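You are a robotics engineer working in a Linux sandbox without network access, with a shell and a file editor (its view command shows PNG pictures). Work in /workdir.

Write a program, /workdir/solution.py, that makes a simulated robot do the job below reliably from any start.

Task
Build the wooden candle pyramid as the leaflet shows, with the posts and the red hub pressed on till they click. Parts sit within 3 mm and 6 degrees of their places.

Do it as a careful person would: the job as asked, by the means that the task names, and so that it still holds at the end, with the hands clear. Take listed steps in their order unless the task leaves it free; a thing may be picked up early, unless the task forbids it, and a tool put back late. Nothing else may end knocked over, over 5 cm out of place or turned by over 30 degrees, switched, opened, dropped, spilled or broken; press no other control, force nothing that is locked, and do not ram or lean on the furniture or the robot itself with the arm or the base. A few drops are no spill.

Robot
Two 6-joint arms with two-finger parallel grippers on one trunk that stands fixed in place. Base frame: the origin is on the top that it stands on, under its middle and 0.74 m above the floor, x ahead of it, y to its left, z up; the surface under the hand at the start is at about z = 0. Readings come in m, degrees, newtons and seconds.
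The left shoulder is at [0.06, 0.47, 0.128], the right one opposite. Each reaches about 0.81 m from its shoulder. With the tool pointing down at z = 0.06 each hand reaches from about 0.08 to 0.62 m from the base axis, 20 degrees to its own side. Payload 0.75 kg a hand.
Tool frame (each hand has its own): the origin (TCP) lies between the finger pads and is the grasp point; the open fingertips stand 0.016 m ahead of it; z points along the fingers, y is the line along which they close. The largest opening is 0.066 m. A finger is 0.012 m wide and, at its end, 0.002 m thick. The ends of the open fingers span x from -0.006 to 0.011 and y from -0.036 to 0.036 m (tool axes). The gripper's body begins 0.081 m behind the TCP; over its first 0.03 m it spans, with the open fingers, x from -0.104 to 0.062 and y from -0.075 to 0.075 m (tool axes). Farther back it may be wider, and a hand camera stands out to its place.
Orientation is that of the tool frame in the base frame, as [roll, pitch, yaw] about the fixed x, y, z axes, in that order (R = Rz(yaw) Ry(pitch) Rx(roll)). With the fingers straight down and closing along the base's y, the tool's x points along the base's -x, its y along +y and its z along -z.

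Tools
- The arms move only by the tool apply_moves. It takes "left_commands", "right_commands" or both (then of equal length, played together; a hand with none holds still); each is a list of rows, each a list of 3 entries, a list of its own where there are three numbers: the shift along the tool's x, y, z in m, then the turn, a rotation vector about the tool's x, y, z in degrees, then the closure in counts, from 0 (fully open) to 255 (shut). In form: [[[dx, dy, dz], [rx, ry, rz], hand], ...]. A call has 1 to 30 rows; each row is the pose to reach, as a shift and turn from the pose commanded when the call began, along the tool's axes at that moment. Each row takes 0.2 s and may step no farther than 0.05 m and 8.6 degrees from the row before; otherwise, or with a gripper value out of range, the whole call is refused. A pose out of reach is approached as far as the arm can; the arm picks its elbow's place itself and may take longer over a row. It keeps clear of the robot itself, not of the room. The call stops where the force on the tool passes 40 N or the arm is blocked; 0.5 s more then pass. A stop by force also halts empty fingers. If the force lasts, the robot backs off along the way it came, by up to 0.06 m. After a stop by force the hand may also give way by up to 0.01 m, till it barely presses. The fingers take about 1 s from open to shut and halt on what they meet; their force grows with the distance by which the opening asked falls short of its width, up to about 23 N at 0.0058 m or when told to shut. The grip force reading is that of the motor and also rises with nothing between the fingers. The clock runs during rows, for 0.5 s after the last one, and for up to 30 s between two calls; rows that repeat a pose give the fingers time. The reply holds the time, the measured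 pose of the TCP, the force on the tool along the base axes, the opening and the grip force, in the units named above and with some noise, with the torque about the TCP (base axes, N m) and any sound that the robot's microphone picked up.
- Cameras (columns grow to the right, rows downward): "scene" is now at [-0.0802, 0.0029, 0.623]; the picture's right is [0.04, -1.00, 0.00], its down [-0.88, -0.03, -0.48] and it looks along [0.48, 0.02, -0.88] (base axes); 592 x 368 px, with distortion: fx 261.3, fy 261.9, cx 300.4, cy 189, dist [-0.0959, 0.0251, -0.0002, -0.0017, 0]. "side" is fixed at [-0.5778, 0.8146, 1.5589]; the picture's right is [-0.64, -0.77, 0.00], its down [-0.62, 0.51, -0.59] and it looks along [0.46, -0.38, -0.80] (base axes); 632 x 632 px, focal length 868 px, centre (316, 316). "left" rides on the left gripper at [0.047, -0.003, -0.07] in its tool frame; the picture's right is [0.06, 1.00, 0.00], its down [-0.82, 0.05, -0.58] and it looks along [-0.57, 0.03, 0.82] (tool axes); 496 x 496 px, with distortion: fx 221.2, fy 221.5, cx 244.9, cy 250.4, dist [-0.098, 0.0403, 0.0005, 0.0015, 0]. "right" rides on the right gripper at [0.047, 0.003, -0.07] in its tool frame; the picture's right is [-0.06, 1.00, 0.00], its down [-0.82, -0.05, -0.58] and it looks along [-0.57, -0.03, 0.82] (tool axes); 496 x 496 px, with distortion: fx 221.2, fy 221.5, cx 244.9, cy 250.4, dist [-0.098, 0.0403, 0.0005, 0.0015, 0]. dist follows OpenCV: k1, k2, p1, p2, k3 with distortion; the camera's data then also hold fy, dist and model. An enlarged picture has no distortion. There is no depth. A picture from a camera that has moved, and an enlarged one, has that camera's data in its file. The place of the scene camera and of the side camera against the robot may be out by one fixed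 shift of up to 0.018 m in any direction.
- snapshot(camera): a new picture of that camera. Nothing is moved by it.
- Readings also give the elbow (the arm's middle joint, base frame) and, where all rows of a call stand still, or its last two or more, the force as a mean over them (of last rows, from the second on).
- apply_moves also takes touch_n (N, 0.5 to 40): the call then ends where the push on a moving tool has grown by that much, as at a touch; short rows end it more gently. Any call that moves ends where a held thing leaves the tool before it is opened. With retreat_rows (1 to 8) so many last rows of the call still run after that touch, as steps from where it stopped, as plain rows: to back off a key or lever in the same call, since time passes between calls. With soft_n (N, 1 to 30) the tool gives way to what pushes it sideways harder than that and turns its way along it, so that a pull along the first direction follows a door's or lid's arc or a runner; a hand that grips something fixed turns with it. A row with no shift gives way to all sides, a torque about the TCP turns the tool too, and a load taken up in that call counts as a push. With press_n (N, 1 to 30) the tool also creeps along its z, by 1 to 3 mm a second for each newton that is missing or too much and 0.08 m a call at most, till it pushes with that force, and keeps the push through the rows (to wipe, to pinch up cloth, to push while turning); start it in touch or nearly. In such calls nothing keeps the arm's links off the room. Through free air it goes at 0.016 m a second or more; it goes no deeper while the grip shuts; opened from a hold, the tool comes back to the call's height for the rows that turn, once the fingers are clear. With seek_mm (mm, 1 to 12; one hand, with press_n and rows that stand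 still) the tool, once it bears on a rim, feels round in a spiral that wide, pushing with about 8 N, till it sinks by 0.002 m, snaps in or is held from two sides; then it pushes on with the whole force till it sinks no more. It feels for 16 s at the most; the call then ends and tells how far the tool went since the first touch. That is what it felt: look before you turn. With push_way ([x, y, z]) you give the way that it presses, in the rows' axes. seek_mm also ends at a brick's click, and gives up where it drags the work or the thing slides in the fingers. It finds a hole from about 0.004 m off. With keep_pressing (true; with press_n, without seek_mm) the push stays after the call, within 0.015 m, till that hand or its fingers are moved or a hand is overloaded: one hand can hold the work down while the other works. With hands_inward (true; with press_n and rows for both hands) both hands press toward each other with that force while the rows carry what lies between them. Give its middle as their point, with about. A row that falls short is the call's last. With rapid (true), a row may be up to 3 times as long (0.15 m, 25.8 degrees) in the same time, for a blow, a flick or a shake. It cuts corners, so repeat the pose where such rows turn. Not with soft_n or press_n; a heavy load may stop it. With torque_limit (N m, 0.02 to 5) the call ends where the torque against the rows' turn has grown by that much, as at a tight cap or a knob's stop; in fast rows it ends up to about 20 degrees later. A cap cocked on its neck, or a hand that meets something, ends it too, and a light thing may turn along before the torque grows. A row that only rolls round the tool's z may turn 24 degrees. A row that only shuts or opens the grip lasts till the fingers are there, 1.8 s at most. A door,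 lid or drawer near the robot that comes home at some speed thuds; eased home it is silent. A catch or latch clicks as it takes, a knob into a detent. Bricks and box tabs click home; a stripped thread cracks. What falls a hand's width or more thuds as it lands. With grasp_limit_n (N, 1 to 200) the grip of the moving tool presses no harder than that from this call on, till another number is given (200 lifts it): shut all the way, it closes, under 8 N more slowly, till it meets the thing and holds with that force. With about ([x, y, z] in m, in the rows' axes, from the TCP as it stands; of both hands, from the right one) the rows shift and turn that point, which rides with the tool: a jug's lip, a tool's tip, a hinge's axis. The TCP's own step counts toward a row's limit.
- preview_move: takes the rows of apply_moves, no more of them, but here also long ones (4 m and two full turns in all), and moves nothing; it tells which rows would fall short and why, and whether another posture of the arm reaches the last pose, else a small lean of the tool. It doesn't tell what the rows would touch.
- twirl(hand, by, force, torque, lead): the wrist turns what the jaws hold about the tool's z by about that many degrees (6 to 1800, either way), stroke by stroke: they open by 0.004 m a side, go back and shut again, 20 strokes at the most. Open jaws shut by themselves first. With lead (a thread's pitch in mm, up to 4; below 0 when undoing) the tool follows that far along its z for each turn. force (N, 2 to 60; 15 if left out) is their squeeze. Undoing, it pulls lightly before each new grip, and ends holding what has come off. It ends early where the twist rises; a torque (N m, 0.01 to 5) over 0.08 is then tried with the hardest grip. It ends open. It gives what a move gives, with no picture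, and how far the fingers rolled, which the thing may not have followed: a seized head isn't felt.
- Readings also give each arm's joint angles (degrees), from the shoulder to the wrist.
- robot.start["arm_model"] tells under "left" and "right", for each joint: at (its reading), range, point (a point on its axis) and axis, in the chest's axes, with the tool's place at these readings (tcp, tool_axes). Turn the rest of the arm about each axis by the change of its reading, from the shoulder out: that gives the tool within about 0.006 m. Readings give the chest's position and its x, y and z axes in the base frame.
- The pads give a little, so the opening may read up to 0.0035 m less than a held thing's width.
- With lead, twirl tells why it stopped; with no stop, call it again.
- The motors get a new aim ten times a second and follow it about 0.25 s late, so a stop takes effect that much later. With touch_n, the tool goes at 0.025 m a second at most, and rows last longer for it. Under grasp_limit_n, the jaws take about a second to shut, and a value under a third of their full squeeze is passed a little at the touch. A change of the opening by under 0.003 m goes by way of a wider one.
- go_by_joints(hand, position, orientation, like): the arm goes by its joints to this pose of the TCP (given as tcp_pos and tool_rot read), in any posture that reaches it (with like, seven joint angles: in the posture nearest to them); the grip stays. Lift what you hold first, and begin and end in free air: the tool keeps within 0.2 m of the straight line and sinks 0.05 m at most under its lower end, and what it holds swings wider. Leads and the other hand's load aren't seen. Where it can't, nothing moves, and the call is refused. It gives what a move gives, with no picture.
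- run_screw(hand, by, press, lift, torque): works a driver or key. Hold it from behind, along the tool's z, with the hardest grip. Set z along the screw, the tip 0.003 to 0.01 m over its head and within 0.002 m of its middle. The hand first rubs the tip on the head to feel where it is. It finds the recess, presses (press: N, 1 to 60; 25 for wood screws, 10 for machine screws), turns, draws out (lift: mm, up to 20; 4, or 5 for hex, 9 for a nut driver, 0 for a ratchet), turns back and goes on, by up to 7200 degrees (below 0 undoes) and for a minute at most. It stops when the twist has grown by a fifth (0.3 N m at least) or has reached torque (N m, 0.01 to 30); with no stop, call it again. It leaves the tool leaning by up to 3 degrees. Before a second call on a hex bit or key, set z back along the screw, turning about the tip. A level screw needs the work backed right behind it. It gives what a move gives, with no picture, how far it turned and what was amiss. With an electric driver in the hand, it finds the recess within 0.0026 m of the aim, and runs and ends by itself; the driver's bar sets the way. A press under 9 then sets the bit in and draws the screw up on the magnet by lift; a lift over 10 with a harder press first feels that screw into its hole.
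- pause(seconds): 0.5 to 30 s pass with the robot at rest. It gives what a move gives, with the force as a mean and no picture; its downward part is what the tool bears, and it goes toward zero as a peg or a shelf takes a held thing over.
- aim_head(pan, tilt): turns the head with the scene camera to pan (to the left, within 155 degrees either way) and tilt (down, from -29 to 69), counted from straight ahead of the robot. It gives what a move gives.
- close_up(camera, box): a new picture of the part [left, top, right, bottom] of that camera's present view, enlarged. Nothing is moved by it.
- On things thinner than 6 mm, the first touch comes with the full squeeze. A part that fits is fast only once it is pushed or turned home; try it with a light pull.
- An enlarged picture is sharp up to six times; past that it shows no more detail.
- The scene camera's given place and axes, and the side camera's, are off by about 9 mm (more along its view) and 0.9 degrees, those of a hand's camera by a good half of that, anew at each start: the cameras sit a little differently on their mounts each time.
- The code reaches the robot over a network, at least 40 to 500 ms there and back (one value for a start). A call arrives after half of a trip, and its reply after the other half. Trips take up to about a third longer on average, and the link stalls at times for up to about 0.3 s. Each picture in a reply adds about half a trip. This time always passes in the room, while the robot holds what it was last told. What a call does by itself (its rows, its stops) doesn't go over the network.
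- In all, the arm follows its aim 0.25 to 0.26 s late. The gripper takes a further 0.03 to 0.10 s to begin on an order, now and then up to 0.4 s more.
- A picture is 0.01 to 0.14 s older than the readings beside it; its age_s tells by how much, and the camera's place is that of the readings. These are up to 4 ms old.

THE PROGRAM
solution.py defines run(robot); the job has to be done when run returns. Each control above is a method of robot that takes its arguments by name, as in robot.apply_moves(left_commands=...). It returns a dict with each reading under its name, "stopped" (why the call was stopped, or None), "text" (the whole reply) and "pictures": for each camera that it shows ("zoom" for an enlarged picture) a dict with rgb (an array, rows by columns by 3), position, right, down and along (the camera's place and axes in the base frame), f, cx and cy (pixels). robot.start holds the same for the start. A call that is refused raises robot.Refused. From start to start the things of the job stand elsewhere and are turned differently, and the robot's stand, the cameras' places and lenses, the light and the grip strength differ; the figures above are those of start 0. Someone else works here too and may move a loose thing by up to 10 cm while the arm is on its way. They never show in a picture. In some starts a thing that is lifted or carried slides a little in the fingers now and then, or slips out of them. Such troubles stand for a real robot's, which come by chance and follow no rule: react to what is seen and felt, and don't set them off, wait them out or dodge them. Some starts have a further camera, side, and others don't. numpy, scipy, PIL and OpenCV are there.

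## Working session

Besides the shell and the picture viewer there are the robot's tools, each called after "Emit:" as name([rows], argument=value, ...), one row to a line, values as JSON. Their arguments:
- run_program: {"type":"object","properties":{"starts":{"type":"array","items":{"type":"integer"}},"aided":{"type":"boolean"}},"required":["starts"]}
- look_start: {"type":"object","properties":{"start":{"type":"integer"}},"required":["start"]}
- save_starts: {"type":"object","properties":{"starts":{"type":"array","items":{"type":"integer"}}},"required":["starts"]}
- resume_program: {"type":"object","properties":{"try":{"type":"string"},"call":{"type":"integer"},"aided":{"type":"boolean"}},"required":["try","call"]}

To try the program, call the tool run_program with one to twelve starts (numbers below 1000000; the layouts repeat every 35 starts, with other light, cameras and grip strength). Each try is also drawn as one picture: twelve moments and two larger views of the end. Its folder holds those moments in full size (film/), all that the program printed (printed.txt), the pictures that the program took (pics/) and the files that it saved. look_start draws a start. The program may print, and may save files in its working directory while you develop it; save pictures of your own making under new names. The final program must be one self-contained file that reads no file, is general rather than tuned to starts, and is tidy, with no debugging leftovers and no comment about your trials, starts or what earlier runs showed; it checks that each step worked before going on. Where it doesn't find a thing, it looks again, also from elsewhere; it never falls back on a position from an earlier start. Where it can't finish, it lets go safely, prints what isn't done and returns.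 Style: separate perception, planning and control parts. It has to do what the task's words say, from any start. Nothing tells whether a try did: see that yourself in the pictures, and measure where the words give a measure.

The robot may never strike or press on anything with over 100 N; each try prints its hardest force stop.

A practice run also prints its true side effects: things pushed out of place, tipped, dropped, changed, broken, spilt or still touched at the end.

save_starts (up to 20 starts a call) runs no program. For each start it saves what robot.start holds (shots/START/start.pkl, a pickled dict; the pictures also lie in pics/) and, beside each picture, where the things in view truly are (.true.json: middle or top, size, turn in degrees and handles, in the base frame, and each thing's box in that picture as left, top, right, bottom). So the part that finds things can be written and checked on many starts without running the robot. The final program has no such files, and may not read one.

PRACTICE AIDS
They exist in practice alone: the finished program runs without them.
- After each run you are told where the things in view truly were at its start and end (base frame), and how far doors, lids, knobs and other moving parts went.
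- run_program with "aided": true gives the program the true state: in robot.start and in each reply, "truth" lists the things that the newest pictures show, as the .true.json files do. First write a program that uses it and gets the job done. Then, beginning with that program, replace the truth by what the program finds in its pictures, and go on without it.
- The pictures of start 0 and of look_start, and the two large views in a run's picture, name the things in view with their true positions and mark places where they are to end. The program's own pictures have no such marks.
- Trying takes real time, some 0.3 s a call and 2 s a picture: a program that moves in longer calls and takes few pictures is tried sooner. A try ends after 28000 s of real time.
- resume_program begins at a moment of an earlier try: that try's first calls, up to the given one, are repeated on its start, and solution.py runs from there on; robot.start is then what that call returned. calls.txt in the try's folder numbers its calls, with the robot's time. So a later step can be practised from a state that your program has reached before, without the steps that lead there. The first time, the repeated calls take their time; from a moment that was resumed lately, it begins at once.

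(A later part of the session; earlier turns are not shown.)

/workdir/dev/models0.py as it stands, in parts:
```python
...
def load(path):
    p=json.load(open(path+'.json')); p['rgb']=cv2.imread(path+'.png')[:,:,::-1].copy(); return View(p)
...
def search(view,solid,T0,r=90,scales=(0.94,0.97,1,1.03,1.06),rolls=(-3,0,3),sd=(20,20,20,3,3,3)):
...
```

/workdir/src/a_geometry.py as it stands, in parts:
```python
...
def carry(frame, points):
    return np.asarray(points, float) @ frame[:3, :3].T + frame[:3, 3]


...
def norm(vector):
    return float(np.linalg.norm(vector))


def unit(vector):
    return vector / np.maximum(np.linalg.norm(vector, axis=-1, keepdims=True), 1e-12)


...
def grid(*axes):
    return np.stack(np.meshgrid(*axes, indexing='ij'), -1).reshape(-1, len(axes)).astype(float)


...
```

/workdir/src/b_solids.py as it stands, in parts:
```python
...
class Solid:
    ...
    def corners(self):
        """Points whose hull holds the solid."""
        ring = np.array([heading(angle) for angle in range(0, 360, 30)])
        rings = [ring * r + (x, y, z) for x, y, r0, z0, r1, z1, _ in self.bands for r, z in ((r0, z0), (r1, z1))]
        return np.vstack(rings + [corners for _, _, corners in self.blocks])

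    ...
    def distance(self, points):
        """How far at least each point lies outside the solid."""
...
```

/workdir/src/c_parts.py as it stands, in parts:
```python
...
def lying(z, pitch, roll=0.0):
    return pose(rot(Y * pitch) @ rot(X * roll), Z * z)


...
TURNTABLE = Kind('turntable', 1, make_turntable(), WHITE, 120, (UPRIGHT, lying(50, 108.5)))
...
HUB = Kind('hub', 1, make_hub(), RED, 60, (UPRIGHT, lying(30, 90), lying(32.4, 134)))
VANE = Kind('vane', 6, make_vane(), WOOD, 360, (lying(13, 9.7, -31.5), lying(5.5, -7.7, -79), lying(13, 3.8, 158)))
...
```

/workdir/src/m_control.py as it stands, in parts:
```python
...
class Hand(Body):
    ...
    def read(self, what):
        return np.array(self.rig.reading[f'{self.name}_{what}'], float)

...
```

View /workdir/runs/026_start0/leaf0.png

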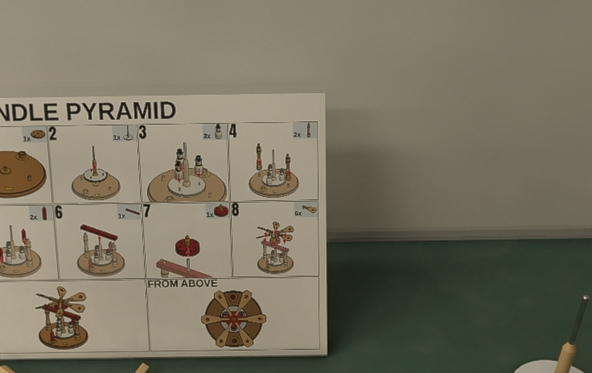

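View /workdir/runs/026_start0/leaf1.png

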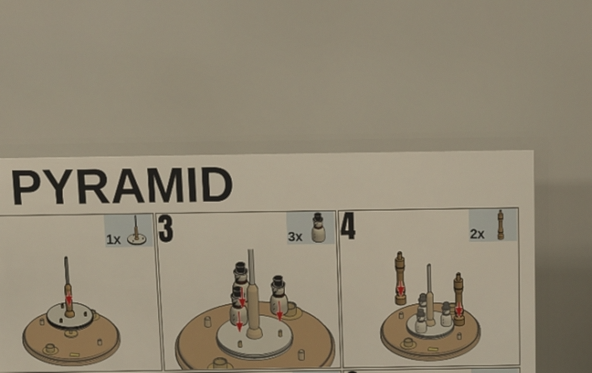

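View /workdir/runs/026_start0/leaf2.png

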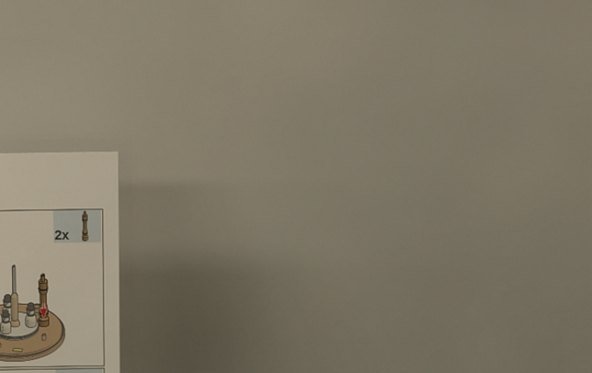

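View /workdir/start0/pics/000_scene.png

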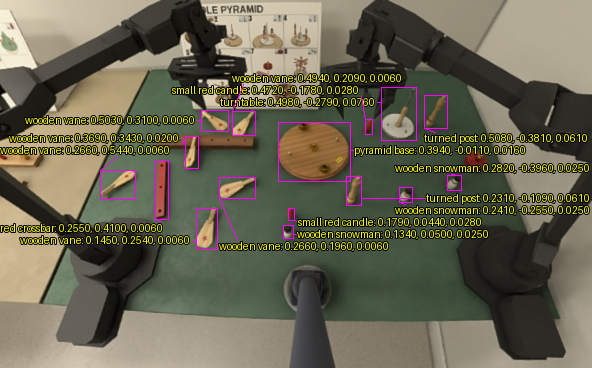

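```bash
cd /workdir && cat dev/e_prev3.py | head -60; cat runs/023_start5/printed.txt; ls runs/023_start5 runs/023_start5/fits | head -30; cat start0/pics/000_scene.true.json 2>/dev/null | head -50; ls shots/0 shots/0/pics
```

```text
def run(robot):
    np.set_printoptions(precision=1, suppress=True, linewidth=200)
    rig = Rig(robot); scene = Scene(rig); eyes = Eyes(rig, scene)
    for h in rig.hands.values():
        h.take_over(); h.travel([h.parking])
    h = rig.hands['left']
    def raw(orders):
        steps = [difference(h.order, o) for o in orders]
        r = rig.call('apply_moves', left_commands=[[list(s[:3] / 1000), list(s[3:]), 0] for s in steps])
        print({k: v for k, v in r.items() if not k.startswith(('left_', 'right_', 'chest', 'head', 'truth', 'pictures', 'text'))}, r['text'].split('\n')[-2:], h.read_pose()[:3, 3]); return r
    T = pose(aimed(0, -20), (260, 470, 90)); h.travel([h.kinematics.solve(T)]); print('order', h.order[:3, 3], h.read_pose()[:3, 3])
    raw([moved(h.order, -X * 15 * k - Z * 3 * k) for k in range(1, 9)])
    raw([h.order, h.order]); raw([moved(h.order, X * 40)] * 3)
    h.take_over(); h.travel([h.parking])
    rig.call('aim_head', pan=0, tilt=42)
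    for k, box in enumerate(([200, 90, 400, 215], [220, 95, 320, 157], [290, 95, 390, 157])):
        cv2.imwrite(f'leaf{k}.png', robot.close_up(camera='scene', box=box)['pictures']['zoom']['rgb'][..., ::-1])
Setback: the snowman is not in the hand as it should be.
Setback: the seat for the snowman has moved.
Setback: the seat for the snowman has moved.
Setback: the seat for the snowman has moved.
Setback: the seat for the snowman has moved.
Setback: the seat for the snowman has moved.
Setback: the seat for the snowman has moved.
Setback: the seat for the snowman has moved.
Setback: the seat for the snowman has moved.
The pyramid is built.
runs/023_start5:
calls.txt
film.png
fits
log.txt
printed.txt
solution.py

runs/023_start5/fits:
001.jpg
002.jpg
003.jpg
004.jpg
005.jpg
006.jpg
007.jpg
008.jpg
009.jpg
010.jpg
011.jpg
012.jpg
013.jpg
014.jpg
015.jpg
016.jpg
017.jpg
018.jpg
019.jpg
020.jpg
021.jpg
shots/0:
pics
start.pkl

shots/0/pics:
000_left.json
000_left.png
000_left.true.json
000_right.json
000_right.png
000_right.true.json
000_scene.json
000_scene.png
000_scene.true.json
000_side.json
000_side.png
000_side.true.json
```

```bash
cd /workdir && python -c "
import json
d=json.load(open('shots/0/pics/000_scene.true.json'))
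print(type(d))
for t in (d if isinstance(d,list) else d.items()): print(t)
" | cut -c1-400; python -c "
from PIL import Image
im=Image.open('/workdir/runs/023_start5/film.png'); print(im.size)"
```

```text
<class 'dict'>
('time_s', 0.0)
('things', [{'name': 'pyramid base', 'centre': [0.394, -0.011, 0.016], 'size': [0.21, 0.21, 0.031], 'yaw': -68.0, 'tilt': 0, 'foot_top_z': [0.0, 0.031], 'box': [278, 122, 350, 181]}, {'name': 'turntable', 'centre': [0.498, -0.279, 0.076], 'size': [0.1, 0.1, 0.152], 'yaw': -177.0, 'tilt': 0, 'foot_top_z': [0.0, 0.152], 'box': [381, 87, 416, 140]}, {'name': 'wooden snowman', 'centre': [0.282, -0.396
(1280, 1000)
```

View /workdir/runs/023_start5/film.png

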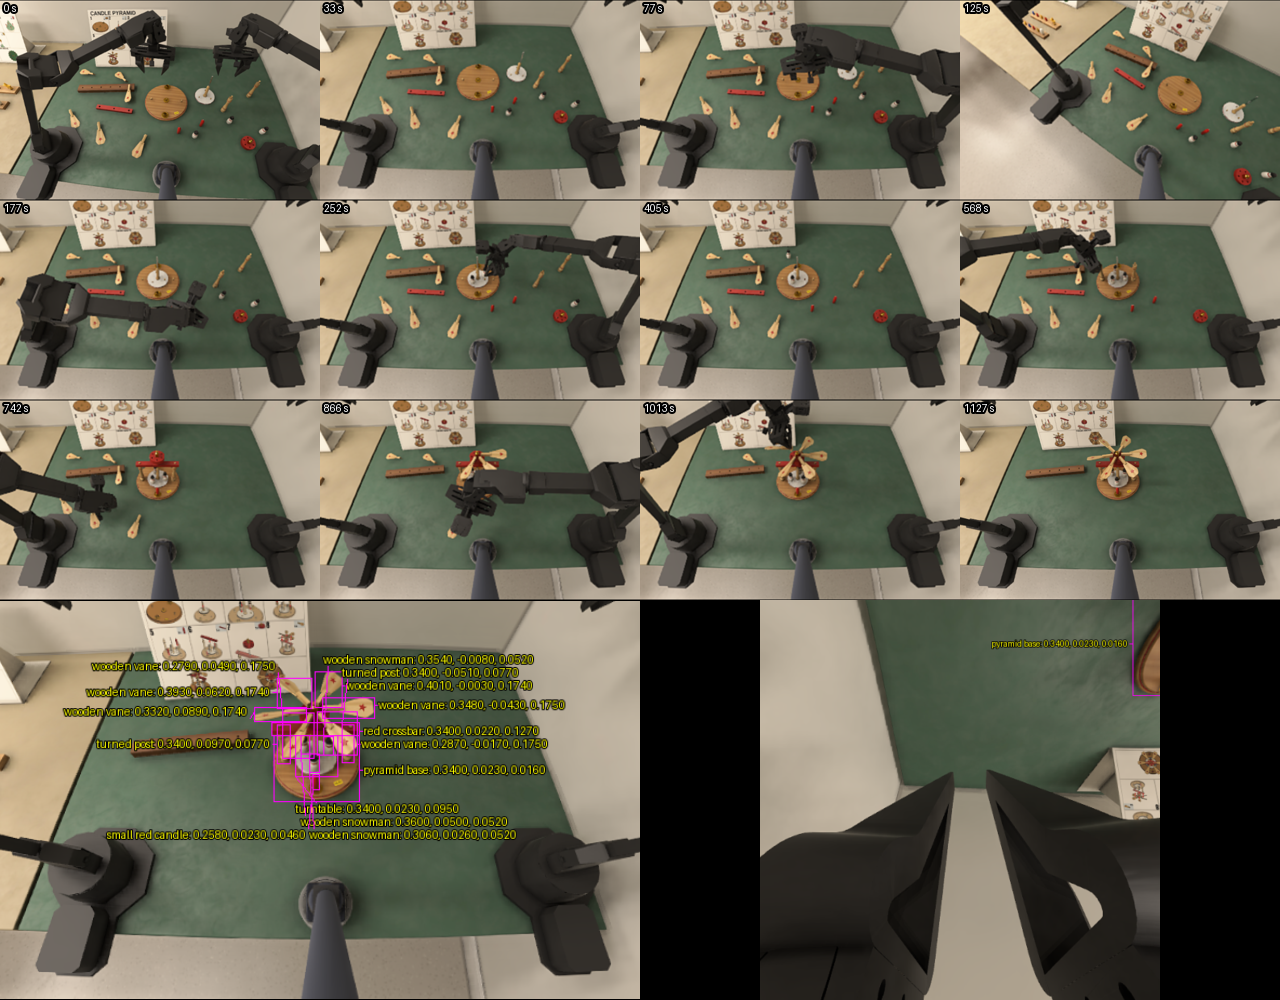

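```bash
cd /workdir && nproc && free -g | head -2; for s in 0 12 5 8; do echo "== $s"; grep -n -E "SETBACK|left the tool|thud|END" runs/023_start$s/log.txt | cut -c1-170 | awk '{k=$0; sub(/^[0-9]+:\[[0-9|]+\] /,"",k); if (k!=p) print; p=k}' | head -14; done; cat dev/dry.py dev/x3.py dev/fake.py dev/lib.py
```

```text
2
               total        used        free      shared  buff/cache   available
Mem:               3           0           3           0           0           3
== 0
119:[106|217] !!!!! SETBACK the seat for the snowman has moved
280:[263|521]   TEXT ['stopped in row 10 (left hand): the held thing left the tool; the commanded pose is now the measured one'] stopped in row 10 (left hand): the held t
281:[263|521] !!!!! SETBACK the left arm was stopped: stopped in row 10 (left hand): the held thing left the tool; the commanded pose is now the measured one
286:[271|536] !!!!! SETBACK no crossbar can be brought to its place
314:[298|536] END free ['crossbar', 'hub', 'vane', 'vane', 'vane', 'vane', 'vane', 'vane'] real 1155 cpu 98 {'measure': 57, 'measure_turning': 8, 'search': 22, 'route': 3
== 12
143:[134|297] !!!!! SETBACK the fingers missed the snowman
151:[142|315] !!!!! SETBACK the snowman is not where it was
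230:[238|492] !!!!! SETBACK the right arm was stopped: stopped in row 26 (right hand): the force on the tool passed its limit at 44 N (the readings are from after the sto
245:[249|519] !!!!! SETBACK the fingers missed the snowman
259:[259|541] !!!!! SETBACK the snowman is not where it was
325:[306|638] !!!!! SETBACK the right arm was stopped: stopped in row 30 (right hand): the force on the tool passed its limit at 52 N (the readings are from after the sto
416:[367|772] !!!!! SETBACK no post can be brought to its place
430:[379|794] END free ['post', 'candle', 'candle', 'crossbar', 'hub', 'vane', 'vane', 'vane', 'vane', 'vane', 'vane'] real 1531 cpu 193 {'measure': 61, 'measure_turning'
== 5
133:[115|195] !!!!! SETBACK the snowman is not in the hand as it should be
152:[134|235] !!!!! SETBACK the seat for the snowman has moved
639:[615|1126] END free [] real 2598 cpu 242 {'measure': 134, 'measure_turning': 28, 'search': 57, 'route': 10, 'next_move': 17, 'seat_for': 2, 'spot_for': 5}
== 8
79:[65|102] !!!!! SETBACK the right arm was stopped: stopped in row 5 (right hand): the force on the tool passed its limit at 41 N (the readings are from after the stop);
184:[132|228] !!!!! SETBACK the seat for the snowman has moved
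256:[169|311] !!!!! SETBACK the snowman did not go home
398:[251|446] !!!!! SETBACK the post would not go in
1044:[639|1064] !!!!! SETBACK the fingers missed the vane
1090:[672|1136] !!!!! SETBACK no vane can be brought to its place
1151:[692|1136] END free ['vane', 'vane'] real 2845 cpu 279 {'measure': 133, 'measure_turning': 25, 'search': 44, 'route': 10, 'next_move': 61, 'seat_for': 1, 'spot_for':
exec(open('/workdir/dev/lib.py').read()); exec(open('/workdir/dev/fake.py').read())
def world(i):
    r=FakeRobot(i); rig=Rig(r); scene=Scene(rig); F=pickle.load(open(f'/workdir/data/found{i}.pkl','rb'))
    b=[t for t in truth_of(i) if t['name']=='pyramid base'][0]; d=(np.array(b['centre'])*1000-[f for n,f in F if n=='base'][0][:3,3])*(1,1,0)
    for n,f in F[:-1]:
        t=[t for t in scene.lost() if t.kind.name==n][0]; t.put(None,moved(f,d),np.zeros(6)); scene.found.add(t)
    low,high=F[-1][1]; scene.table=(low+d,high+d); scene.room=[(make_room(low+d,high+d,(1,0,0,1)),np.eye(4))]
    return rig,scene
def goto(P,h,T,out,margin=14):
    q=T if T.shape==(6,) else h.kinematics.solve(T,False); t=time.time(); w=P.roadway(h).route(h.joints(),q,margin); RT[0]+=time.time()-t
    if w is None: out.append('**NOROUTE**')
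    h.arm.joints=q
def gap(rig,h,g): rig.reading[h.name+'_finger_gap']=g/1000
RT=[0]
if __name__=='__main__':
  for i in map(int,sys.argv[1:]):
    rig,scene=world(i); P=Planner(scene); out=[]; t0=time.time(); RT[0]=0
    for h in rig.hands.values():
        h.arm.joints=h.parking
    for h in rig.hands.values():
        for turn in (45,0,-45):
            T=P.outlook(h,scene.one(BASE).world()[:3,3],turn)
            goto(P,h,T,out,25) if T is not None else out.append('**NOLOOK**')
        goto(P,h,h.parking,out)
    n=0
    while scene.free() and n<40:
        n+=1; kind=scene.free()[0].kind; m=P.next_move(kind) or P.cranking(kind)
        if m is None: out.append(f'**{kind.name} NONE**'); break
        h=m.hand
        for o in rig.hands.values():
            if o is not h and o.arm.joints is not o.parking: goto(P,o,o.parking,out)
        gap(rig,h,min(h.gap,m.grip.gap)); T=m.part.world()@m.hold; goto(P,h,T@shift(z=-45),out); tag='@'; seat=None
        if m.part.parent is None:
            h.arm.joints=h.kinematics.solve(moved(T,Z*35)); h.load=m.part.put(h,inverse(m.hold),np.zeros(6)); gap(rig,h,{VANE:8,SNOWMAN:21.5,CROSSBAR:21.5}.get(kind,13))
            place=P.seat_for(h); tag=''
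            if place: seat,F=place; seat.clicked=True; rise=rim_height(kind)+27
            else: F=P.spot_for(h,m.spot); rise=35; tag='>'
            goto(P,h,moved(F,Z*rise)@m.hold,out); T=F@m.hold; g=P.held_grip(h).gap
            m.part.put(None,F,np.zeros(6)); seat=scene.settle(m.part,np.zeros(6)); h.load=None; gap(rig,h,g)
        if tag=='@' or seat and kind is VANE:
            tools=P.swing(h,T,kind)[1]
            if tools: a=rotvec(tools[-1]@inverse(T))[2]; scene.one(TURNTABLE).change(spin(a-np.sign(a)*8)); T=tools[-1]; tag+=f'~{a:.0f}'
        h.arm.joints=h.kinematics.solve(T@shift(z=-45))
        out.append(f'{kind.name[:3]}{h.name[0].upper()}{m.cost:.0f}{tag}')
    print(i,' '.join(out),f'| {time.time()-t0:.0f}s routes {RT[0]:.0f}s',flush=True)
import sys; A=sys.argv[1:]; __name__='x'
exec(open('/workdir/dev/dry.py').read())
_r=Space.route
def route(self,start,goal,margin=14,g=0):
    t=time.time(); w=_r(self,start,goal,margin,g)
    if w is None or time.time()-t>2: print('route',w and len(w),f'{time.time()-t:.1f}s',start.round(),goal.round(),round(self.room(start),1),round(self.room(goal),1))
    return w
Space.route=route
src=open('/workdir/dev/dry.py').read(); exec(src[src.index("if __name__"):].replace("__name__=='__main__'","1"))
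if scene.free():
    print([(t.world()[:3,3],yaw_of(t.world()),tilt_of(t.world())) for t in scene.loose(kind)], scene.one(BASE).world()[:3,3],[yaw_of(s.world()) for s in scene.free()])
    print([(c,a[0].name) for c,_,a in P.best_of_each(list(P.picks(kind)))],[(c,a[0].name) for c,_,a in P.best_of_each(list(P.fittings(kind)))])
"""offline stand-in for the robot: scene close-ups from saved tiles"""
class FakeRobot:
    F=1100
    def __init__(s,i):
        s.d=d=pickle.load(open(f'/workdir/data/{i}.pkl','rb')); s.start={**d['start'],**d['reading'],'pictures':{c:d[c] for c in ('scene','left','right')}}; s.n=0
        s.c=np.array([1700,1100.]); s.big=np.zeros((2200,3400,3),np.uint8)
        for k,t in enumerate([d['full']]+d['tiles']):
            g=s.F/t['f']; M=np.array([[g,0,s.c[0]-g*t['cx']],[0,g,s.c[1]-g*t['cy']]])
            cv2.warpAffine(t['rgb'],M,(3400,2200),s.big,cv2.INTER_CUBIC,cv2.BORDER_TRANSPARENT)
    def close_up(s,camera,box):
        p=s.d['scene']; s.n+=1; K=np.array([[p['f'],0,p['cx']],[0,p['fy'],p['cy']],[0,0,1]])
        if box[2]-box[0]>580: return {'pictures':{'zoom':s.d['full']}}
        c=cv2.undistortPoints(np.array(box,float).reshape(2,1,2),K,np.array(p['dist']))[:,0]
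        f=592/(c[1,0]-c[0,0]); h=int(f*(c[1,1]-c[0,1])); cx,cy=-f*c[0]; g=f/s.F
        src=s.big if g>.8 else cv2.GaussianBlur(s.big,(0,0),.35/g)
        rgb=cv2.warpAffine(src,np.array([[g,0,cx-g*s.c[0]],[0,g,cy-g*s.c[1]]]),(592,h),flags=cv2.INTER_CUBIC)
        return {'pictures':{'zoom':dict(rgb=rgb,f=f,cx=cx,cy=cy,**{k:p[k] for k in('position','right','down','along')})}}
import glob, pickle, time, sys, os, json
for _f in sorted(glob.glob('/workdir/src/*.py')):
    exec(compile(open(_f).read(), _f, 'exec'))
np.set_printoptions(precision=2, suppress=True, linewidth=200)
def tile(ims, path, size=330, cols=4):
    out=[]
    for im in ims:
        s=size/max(im.shape[:2]); im=cv2.resize(im,None,fx=s,fy=s,interpolation=cv2.INTER_AREA if s<1 else cv2.INTER_CUBIC)
        c=np.zeros((size,size,3),np.uint8); c[:min(size,im.shape[0]),:min(size,im.shape[1])]=im[:size,:size]; out.append(c)
    cols=min(cols,len(out))
    while len(out)%cols: out.append(out[0]*0)
    cv2.imwrite(path,np.vstack([np.hstack(out[i:i+cols]) for i in range(0,len(out),cols)])[:,:,::-1])
def draw(view, bodies, im=None, colour=(0,255,255), others=(), text=None):
    im=view.rgb.copy() if im is None else im
    for solid,frame in bodies:
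        o=Outline(view,solid,frame,others,count=600)
        for p in o.pixels: cv2.circle(im,tuple(np.round(p*16).astype(int)),10,colour,-1,cv2.LINE_AA,4)
    if text: cv2.putText(im,text,(4,18),0,0.6,(255,255,0),2)
    return im
def cam_of(p): 
    u,_,vt=np.linalg.svd(np.c_[p['right'],p['down'],p['along']]); return pose(u@vt,np.array(p['position'])*1000)
def tool_of(r,h): return pose(Rotation.from_euler('xyz',r[h+'_tool_rot'],degrees=True).as_matrix(),np.array(r[h+'_tcp_pos'])*1000)
def truth_of(i):
    T={}
    for c in ('scene','side','left','right'):
        p=f'/workdir/shots/{i}/pics/000_{c}.true.json'
        if os.path.exists(p):
            j=json.load(open(p)); j=j if isinstance(j,list) else j.get('things',j)
            for t in j: T[(t['name'],tuple(t['centre']))]=t
    return list(T.values())
```

```bash
cd /workdir && sed -n 268,290p runs/023_start0/log.txt | cut -c1-220; echo; sed -n 128,152p runs/023_start12/log.txt | cut -c1-200; echo; sed -n 1036,1095p runs/023_start8/log.txt | cut -c1-200; tail -3 runs/023_start0/calls.txt | cut -c1-300
```

```text
[251|496]   fit 116 left candle ok sup 0.97 n 168 sur 0.6 [ 0.07 -0.71 -1.    0.59 -0.08 -0.01]
[251|496]   LEFT candle seated [ 0.07 -0.64 -0.96  0.6  -0.09 -0.  ]
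[251|496]   TRUTH [470.  19.  46.] -25.0 0 believed [467.2  16.4  17. ] yaw 22 tilt 0.4
[252|496] ===== PICK crossbar left cost 6.0 grip 2 spare False at [251.4 408.1  -0. ] yaw 15 tilt 0.0 
[252|496] travel left to [233. 403.  63.] [-38. -34. 156.  22.  48. -66.] room 19.8 25.0
[256|509]   fit 117 left crossbar ok sup 0.94 n 213 sur 2.0 [-0.02  1.35 -0.64  0.05 -0.01 -0.58]
[258|511]   fit 118 left crossbar ok sup 0.97 n 199 sur 0.8 [ 0.14  0.15 -0.23 -0.02 -0.01 -0.12]
[259|514]   grasp miss [-0.59 -0.32 -1.67 -0.26  0.06  0.05] F [-0.5 -1.5  3.6] gap 40.4 q [-33. -23. 159.  28.  33. -70.]
[262|518]   fit 119 left crossbar ok sup 1.00 n 170 sur 0.7 [ 0.54 -0.35 -0.69 -0.24 -0.21  0.01]
[262|518]   in hand [-0.29 -0.04 -2.4  -0.49  0.27  0.14] F [ 0.5  0.4 -6.1] gap 21.7 q [-33. -31. 155.  22.  43. -62.]
[262|518] ----- FIT crossbar left [390.7 -13.4 120.9] yaw -68 tilt 0.2
[262|518] travel left to [389. -10. 221.] [-54.  36.  40.  -4.  85.  14.] room 25.0 25.0
[263|521]   TEXT ['stopped in row 10 (left hand): the held thing left the tool; the commanded pose is now the measured one'] stopped in row 10 (left hand): the held thing left the tool; the commanded pose is now the meas
[263|521] !!!!! SETBACK the left arm was stopped: stopped in row 10 (left hand): the held thing left the tool; the commanded pose is now the measured one
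[264|522]   FORGET crossbar [311.  344.3  84.6] yaw 3 tilt 0.6
[266|524] travel left to [399. 422. 373.] [ -8.  -8.  72.   0. 100.   0.] room 25.0 25.0
[270|530]   fit 120 scene crossbar ok sup 0.65 n 196 sur 1.8 [ 5.12  0.59 -0.97  6.42  0.31  3.55]
[270|530]   FOUND crossbar [274.1 376.6  11.2] yaw -180 tilt 96.5
[271|536] !!!!! SETBACK no crossbar can be brought to its place
[272|536] !!!!! SETBACK no crossbar can be brought to its place
[273|536] !!!!! SETBACK no crossbar can be brought to its place
[274|536] !!!!! SETBACK no crossbar can be brought to its place
[275|536] !!!!! SETBACK no crossbar can be brought to its place

[118|261]   stroke -9.5 [ 0.25  0.81  1.91  0.12 -0.17  0.  ] F [-0.4  1.4  3.1] gap 21.7 q [ 88.  34.  79. -30.  69. 106.]
[119|262]   stroke -3.9 [-0.02  0.79 -0.04 -0.08 -0.15 -0.  ] F [-0.5 -1.7  5.1] gap 21.7 q [ 88.  34.  80. -31.  69. 106.]
[120|262]   fit 58 right snowman ok sup 0.66/0.66 n 198 sur 0.3 [-0.13 -0.17 -0.43  0.96 -0.49  0.  ]
[120|262]   fit 59 right turntable ok sup 0.85 n 259 sur 1.7 [-0.25 -0.   -0.2  -0.07 -0.23 -0.06]
[124|270]   fit 60 right turntable ok sup 0.91 n 259 sur 1.6 [ 0.3  -0.55  0.2   0.07  0.06  0.02]
[124|270]   turned turntable by -1.4
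[124|270]   fit 61 right snowman ok sup 0.92 n 172 sur 0.5 [-0.62 -0.11 -0.31  0.64 -0.26  0.35]
[124|270]   LEFT snowman seated [-0.46 -0.25 -0.3   0.64 -0.26  0.  ]
[124|270]   TRUTH [183.  13.  52.] 154.0 0 believed [181.5  11.7  26.8] yaw 112 tilt 0.8
[125|270] ===== PICK snowman right cost 10.0 grip 2 spare False at [ 132.9 -358.3    0. ] yaw 0 tilt 0.0 
[125|270] travel right to [ 158. -365.   62.] [  22.  -14.  145.   18.   74. -152.] room 16.8 16.5
[129|288]   fit 62 right snowman ok sup 0.87 n 226 sur 0.5 [-0.18  0.14 -0.16  0.11 -0.03  0.61]
[131|290]   fit 63 right snowman ok sup 0.87 n 227 sur 0.6 [-0.03  0.02 -0.16  0.06 -0.01 -0.26]
[132|292]   grasp miss [  0.96   0.77 -40.11   0.31   0.36   0.13] F [ 1.9 -0.6  2.7] gap 38.1 q [  23.  -14.  146.   20.   71. -152.]
[133|294]   FORGET snowman [ 132.9 -358.2   -0. ] yaw 0 tilt 0.0
[134|297] !!!!! SETBACK the fingers missed the snowman
[135|297] travel right to [ 399. -422.  373.] [  8.  -8.  72.   0. 100.   0.] room 17.3 25.0
[139|306]   fit 64 scene snowman ok sup 0.92 n 222 sur 0.6 [ 1.23 -2.85 -0.    0.01  0.    0.  ]
[139|306]   FOUND snowman [ 132.9 -358.2    0. ] yaw 0 tilt 0.0
[140|314] ===== PICK snowman right cost 11.5 grip 2 spare False at [ 132.9 -358.2    0. ] yaw 0 tilt 0.0 
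[140|314] travel right to [ 158. -365.   62.] [  22.  -14.  145.   18.   74. -152.] room 25.0 17.2
[142|315]   fit 65 right snowman FAIL sup 0.00/0.00 n 0 sur 0.0 [0. 0. 0. 0. 0. 0.]
[142|315]   FORGET snowman [ 132.9 -358.2    0. ] yaw 0 tilt 0.0
[142|315] !!!!! SETBACK the snowman is not where it was
[143|315] travel right to [ 399. -422.  373.] [  8.  -8.  72.   0. 100.   0.] room 25.0 25.0

[634|1057]   fit 279 left vane ok sup 0.93 n 236 sur 2.7 [-2.63 -0.   -1.34  0.11 -0.8   0.2 ]
[635|1059]   TEXT ['stops so far: 1, the hardest at 41 N'] None
[636|1059]   fit 280 left vane ok sup 0.95 n 237 sur 0.7 [ 0.15 -0.1  -0.16 -0.16  0.13  0.08]
[637|1060]   TEXT ['stops so far: 1, the hardest at 41 N'] None
[637|1060]   grasp miss [ -0.41   0.17 -24.35  -0.29  -0.42  -0.53] F [-0.2  0.6  3.4] gap 23.8 q [ 56.  -6. 147. -27.  70. -24.]
[638|1062]   TEXT ['stops so far: 1, the hardest at 41 N'] None
[638|1062]   FORGET vane [216.2 490.8  13.1] yaw 100 tilt 34.0
[639|1064]   TEXT ['stops so far: 1, the hardest at 41 N'] None
[639|1064] !!!!! SETBACK the fingers missed the vane
[640|1064] travel left to [399. 422. 373.] [ -8.  -8.  72.   0. 100.   0.] room 25.0 25.0
[641|1070]   TEXT ['stops so far: 1, the hardest at 41 N'] None
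[642|1071]   TEXT ['stops so far: 1, the hardest at 41 N'] None
[644|1071]   fit 281 scene vane ok sup 0.90 n 226 sur 1.1 [-4.98  3.1   0.89 -1.18  0.36 -2.66]
[644|1071]   FOUND vane [215.2 490.4  13.1] yaw 100 tilt 34.0
[645|1077]   TEXT ['stops so far: 1, the hardest at 41 N'] None
[645|1077] ===== PICK vane left cost 19.5 grip 60 spare True at [215.2 490.4  13.1] yaw 100 tilt 34.0 spot
[645|1077] travel left to [236. 507.  66.] [  9.  -5. 134.   3.  78. -86.] room 25.0 23.8
[646|1085]   TEXT ['stops so far: 1, the hardest at 41 N'] None
[647|1085]   fit 282 left vane ok sup 0.92 n 221 sur 0.9 [-0.01 -0.18 -0.74 -0.4  -0.3   0.21]
[648|1086]   TEXT ['stops so far: 1, the hardest at 41 N'] None
[649|1086]   fit 283 left vane ok sup 0.92 n 222 sur 0.6 [ 0.15 -0.08  0.12 -0.17  0.    0.07]
[650|1090]   TEXT ['stops so far: 1, the hardest at 41 N'] None
[650|1090]   grasp miss [-3.35  7.12 -0.64 -0.41  0.28  0.18] F [0.3 1.5 2.6] gap 23.8 q [ 10.  -3. 142.   5.  68. -84.]
[651|1091]   TEXT ['stops so far: 1, the hardest at 41 N'] None
[651|1091]   FORGET vane [215.6 490.6  12.8] yaw 100 tilt 34.5
[652|1093]   TEXT ['stops so far: 1, the hardest at 41 N'] None
[652|1093] !!!!! SETBACK the fingers missed the vane
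[653|1095]   TEXT ['stops so far: 1, the hardest at 41 N'] None
[654|1095] travel left to [399. 422. 373.] [ -8.  -8.  72.   0. 100.   0.] room 25.0 25.0
[655|1100]   TEXT ['stops so far: 1, the hardest at 41 N'] None
[656|1101]   TEXT ['stops so far: 1, the hardest at 41 N'] None
[658|1101]   fit 284 scene vane ok sup 0.92 n 214 sur 0.6 [ 2.39  0.07 -1.39  1.12 -2.36  1.03]
[658|1101]   FOUND vane [203.9 489.1   5.5] yaw 97 tilt 78.3
[659|1107]   TEXT ['stops so far: 1, the hardest at 41 N'] None
[659|1107] ===== PICK vane left cost 19.5 grip 34 spare True at [445.9 288.7  13. ] yaw 52 tilt 32.7 spot
[659|1107] travel left to [486. 299.  61.] [-19.  51.  47.  -7. 115. -70.] room 25.0 4.3
[660|1116]   TEXT ['stops so far: 1, the hardest at 41 N'] None
[661|1116]   fit 285 left vane ok sup 0.96 n 237 sur 0.7 [ 0.73  0.02 -0.34 -0.09 -0.21  0.13]
[662|1118]   TEXT ['stops so far: 1, the hardest at 41 N'] None
[663|1118]   fit 286 left vane ok sup 0.94 n 243 sur 0.7 [ 0.09 -0.18  0.24  0.03 -0.05  0.02]
[664|1120]   TEXT ['stops so far: 1, the hardest at 41 N'] None
[664|1120]   grasp miss [  1.59   5.97 -14.75   1.98  -0.8    0.93] F [ 1.3 -0.3  2.8] gap 24.0 q [-19.  45.  63.  -5. 104. -67.]
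[665|1122]   TEXT ['stops so far: 1, the hardest at 41 N'] None
[665|1122]   FORGET vane [446.5 288.9  12.6] yaw 52 tilt 32.8
[666|1124]   TEXT ['stops so far: 1, the hardest at 41 N'] None
[666|1124] !!!!! SETBACK the fingers missed the vane
[667|1124] travel left to [399. 422. 373.] [ -8.  -8.  72.   0. 100.   0.] room 9.1 25.0
[668|1129]   TEXT ['stops so far: 1, the hardest at 41 N'] None
[669|1130]   TEXT ['stops so far: 1, the hardest at 41 N'] None
[671|1130]   fit 287 scene vane ok sup 0.78 n 181 sur 1.7 [ 4.55  0.01 -0.08 -6.59 -2.83 -1.11]
[671|1130]   FOUND vane [448.9 295.   13. ] yaw 23 tilt 150.6
[672|1136]   TEXT ['stops so far: 1, the hardest at 41 N'] None
[672|1136]   swing gain 0 by 0
[672|1136]   swing gain 0 by 0
[672|1136] !!!!! SETBACK no vane can be brought to its place
[673|1136]   swing gain 0 by 0
[673|1136]   swing gain 0 by 0
[673|1136] !!!!! SETBACK no vane can be brought to its place
[674|1136]   swing gain 0 by 0
[674|1136]   swing gain 0 by 0
296 551.1 s close_up
297 551.8 s close_up
298 552.5 s close_up
```

View /workdir/runs/023_start0/film.png

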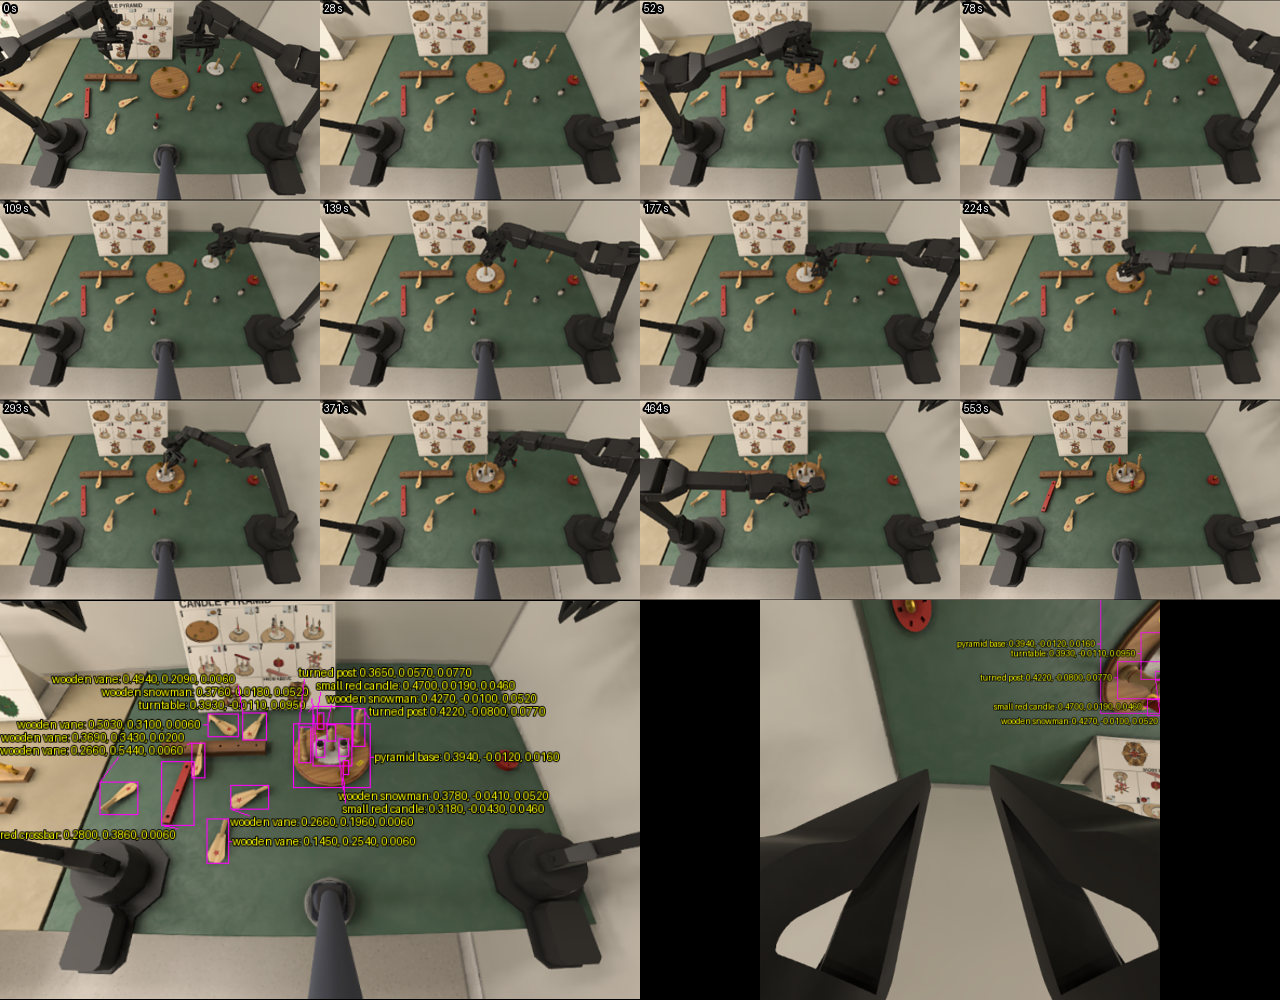

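```bash
cd /workdir && export OMP_NUM_THREADS=1 && cat > dev/z1.py <<'EOF'
exec(open('/workdir/dev/lib.py').read())
import re
M=[]
for s in (0,12,5,8):
    for l in open(f'/workdir/runs/023_start{s}/log.txt'):
        m=re.search(r'grasp miss \[(.*?)\]',l)
        if m: M.append(np.array(m.group(1).split(),float))
M=np.array(M); ok=np.linalg.norm(M[:,:3],axis=1)<7
print(len(M),ok.sum(),M[ok].mean(0),M[ok].std(0),np.abs(M[ok]).max(0))
def com(kind):
    c=kind.cloud; P=grid(*(np.arange(a,b,0.7) for a,b in zip(c.min(0),c.max(0)))); return P[kind.solid.distance(P)<0].mean(0)
def settle(kind,C,up):
    H=kind.solid.corners()-C; up=unit(up)
    for k in range(4000):
        h=H@up; w=np.exp(-(h-h.min())/0.02); p=w@H/w.sum(); g=p-up*(p@up)
        up=unit(up+g*0.002/max(1,norm(g)*0.3))
    return up
C=com(VANE); print('vane com',C)
def rp(up): return round(np.degrees(np.arctan2(up[1],up[2]))), round(-np.degrees(np.arcsin(up[0])),1)
for r in VANE.rests: print('rest',rp(r[2,:3]),'low',carry(r,VANE.cloud)[:,2].min().round(1))
print([(roll,rp(settle(VANE,C,lying(0,2,roll)[2,:3]))) for roll in range(-180,180,10)])
print('hub',com(HUB),'tt',com(TURNTABLE))
EOF
python dev/z1.py
```

```text
58 53 [ 0.41  0.43 -0.32 -0.01  0.09  0.14] [1.6  0.84 1.58 0.5  0.38 0.76] [5.85 2.5  5.   1.81 1.03 3.18]
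vane com [41.91  0.04  4.57]
rest (-32, np.float64(9.7)) low -0.6
rest (-79, np.float64(-7.7)) low 0.5
rest (158, np.float64(3.8)) low -0.5
[(-180, (158, np.float64(3.3))), (-170, (158, np.float64(3.3))), (-160, (158, np.float64(3.7))), (-150, (158, np.float64(3.3))), (-140, (158, np.float64(3.3))), (-130, (158, np.float64(3.3))), (-120, (-78, np.float64(-7.2))), (-110, (-78, np.float64(-7.5))), (-100, (-78, np.float64(-7.5))), (-90, (-78, np.float64(-7.4))), (-80, (-78, np.float64(-7.8))), (-70, (-40, np.float64(6.8))), (-60, (-40, np.float64(6.4))), (-50, (-40, np.float64(6.4))), (-40, (-41, np.float64(6.6))), (-30, (-33, np.float64(8.4))), (-20, (-29, np.float64(9.0))), (-10, (-29, np.float64(8.9))), (0, (-29, np.float64(9.3))), (10, (-29, np.float64(9.3))), (20, (-29, np.float64(9.3))), (30, (-29, np.float64(9.3))), (40, (152, np.float64(4.7))), (50, (152, np.float64(4.8))), (60, (152, np.float64(4.8))), (70, (152, np.float64(5.1))), (80, (152, np.float64(4.8))), (90, (152, np.float64(5.1))), (100, (152, np.float64(4.7))), (110, (152, np.float64(5.1))), (120, (152, np.float64(5.1))), (130, (152, np.float64(5.1))), (140, (152, np.float64(4.7))), (150, (152, np.float64(5.1))), (160, (158, np.float64(3.7))), (170, (158, np.float64(3.7)))]
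hub [-0.01 -0.02  9.65] tt [-0.01  0.01 13.96]
```

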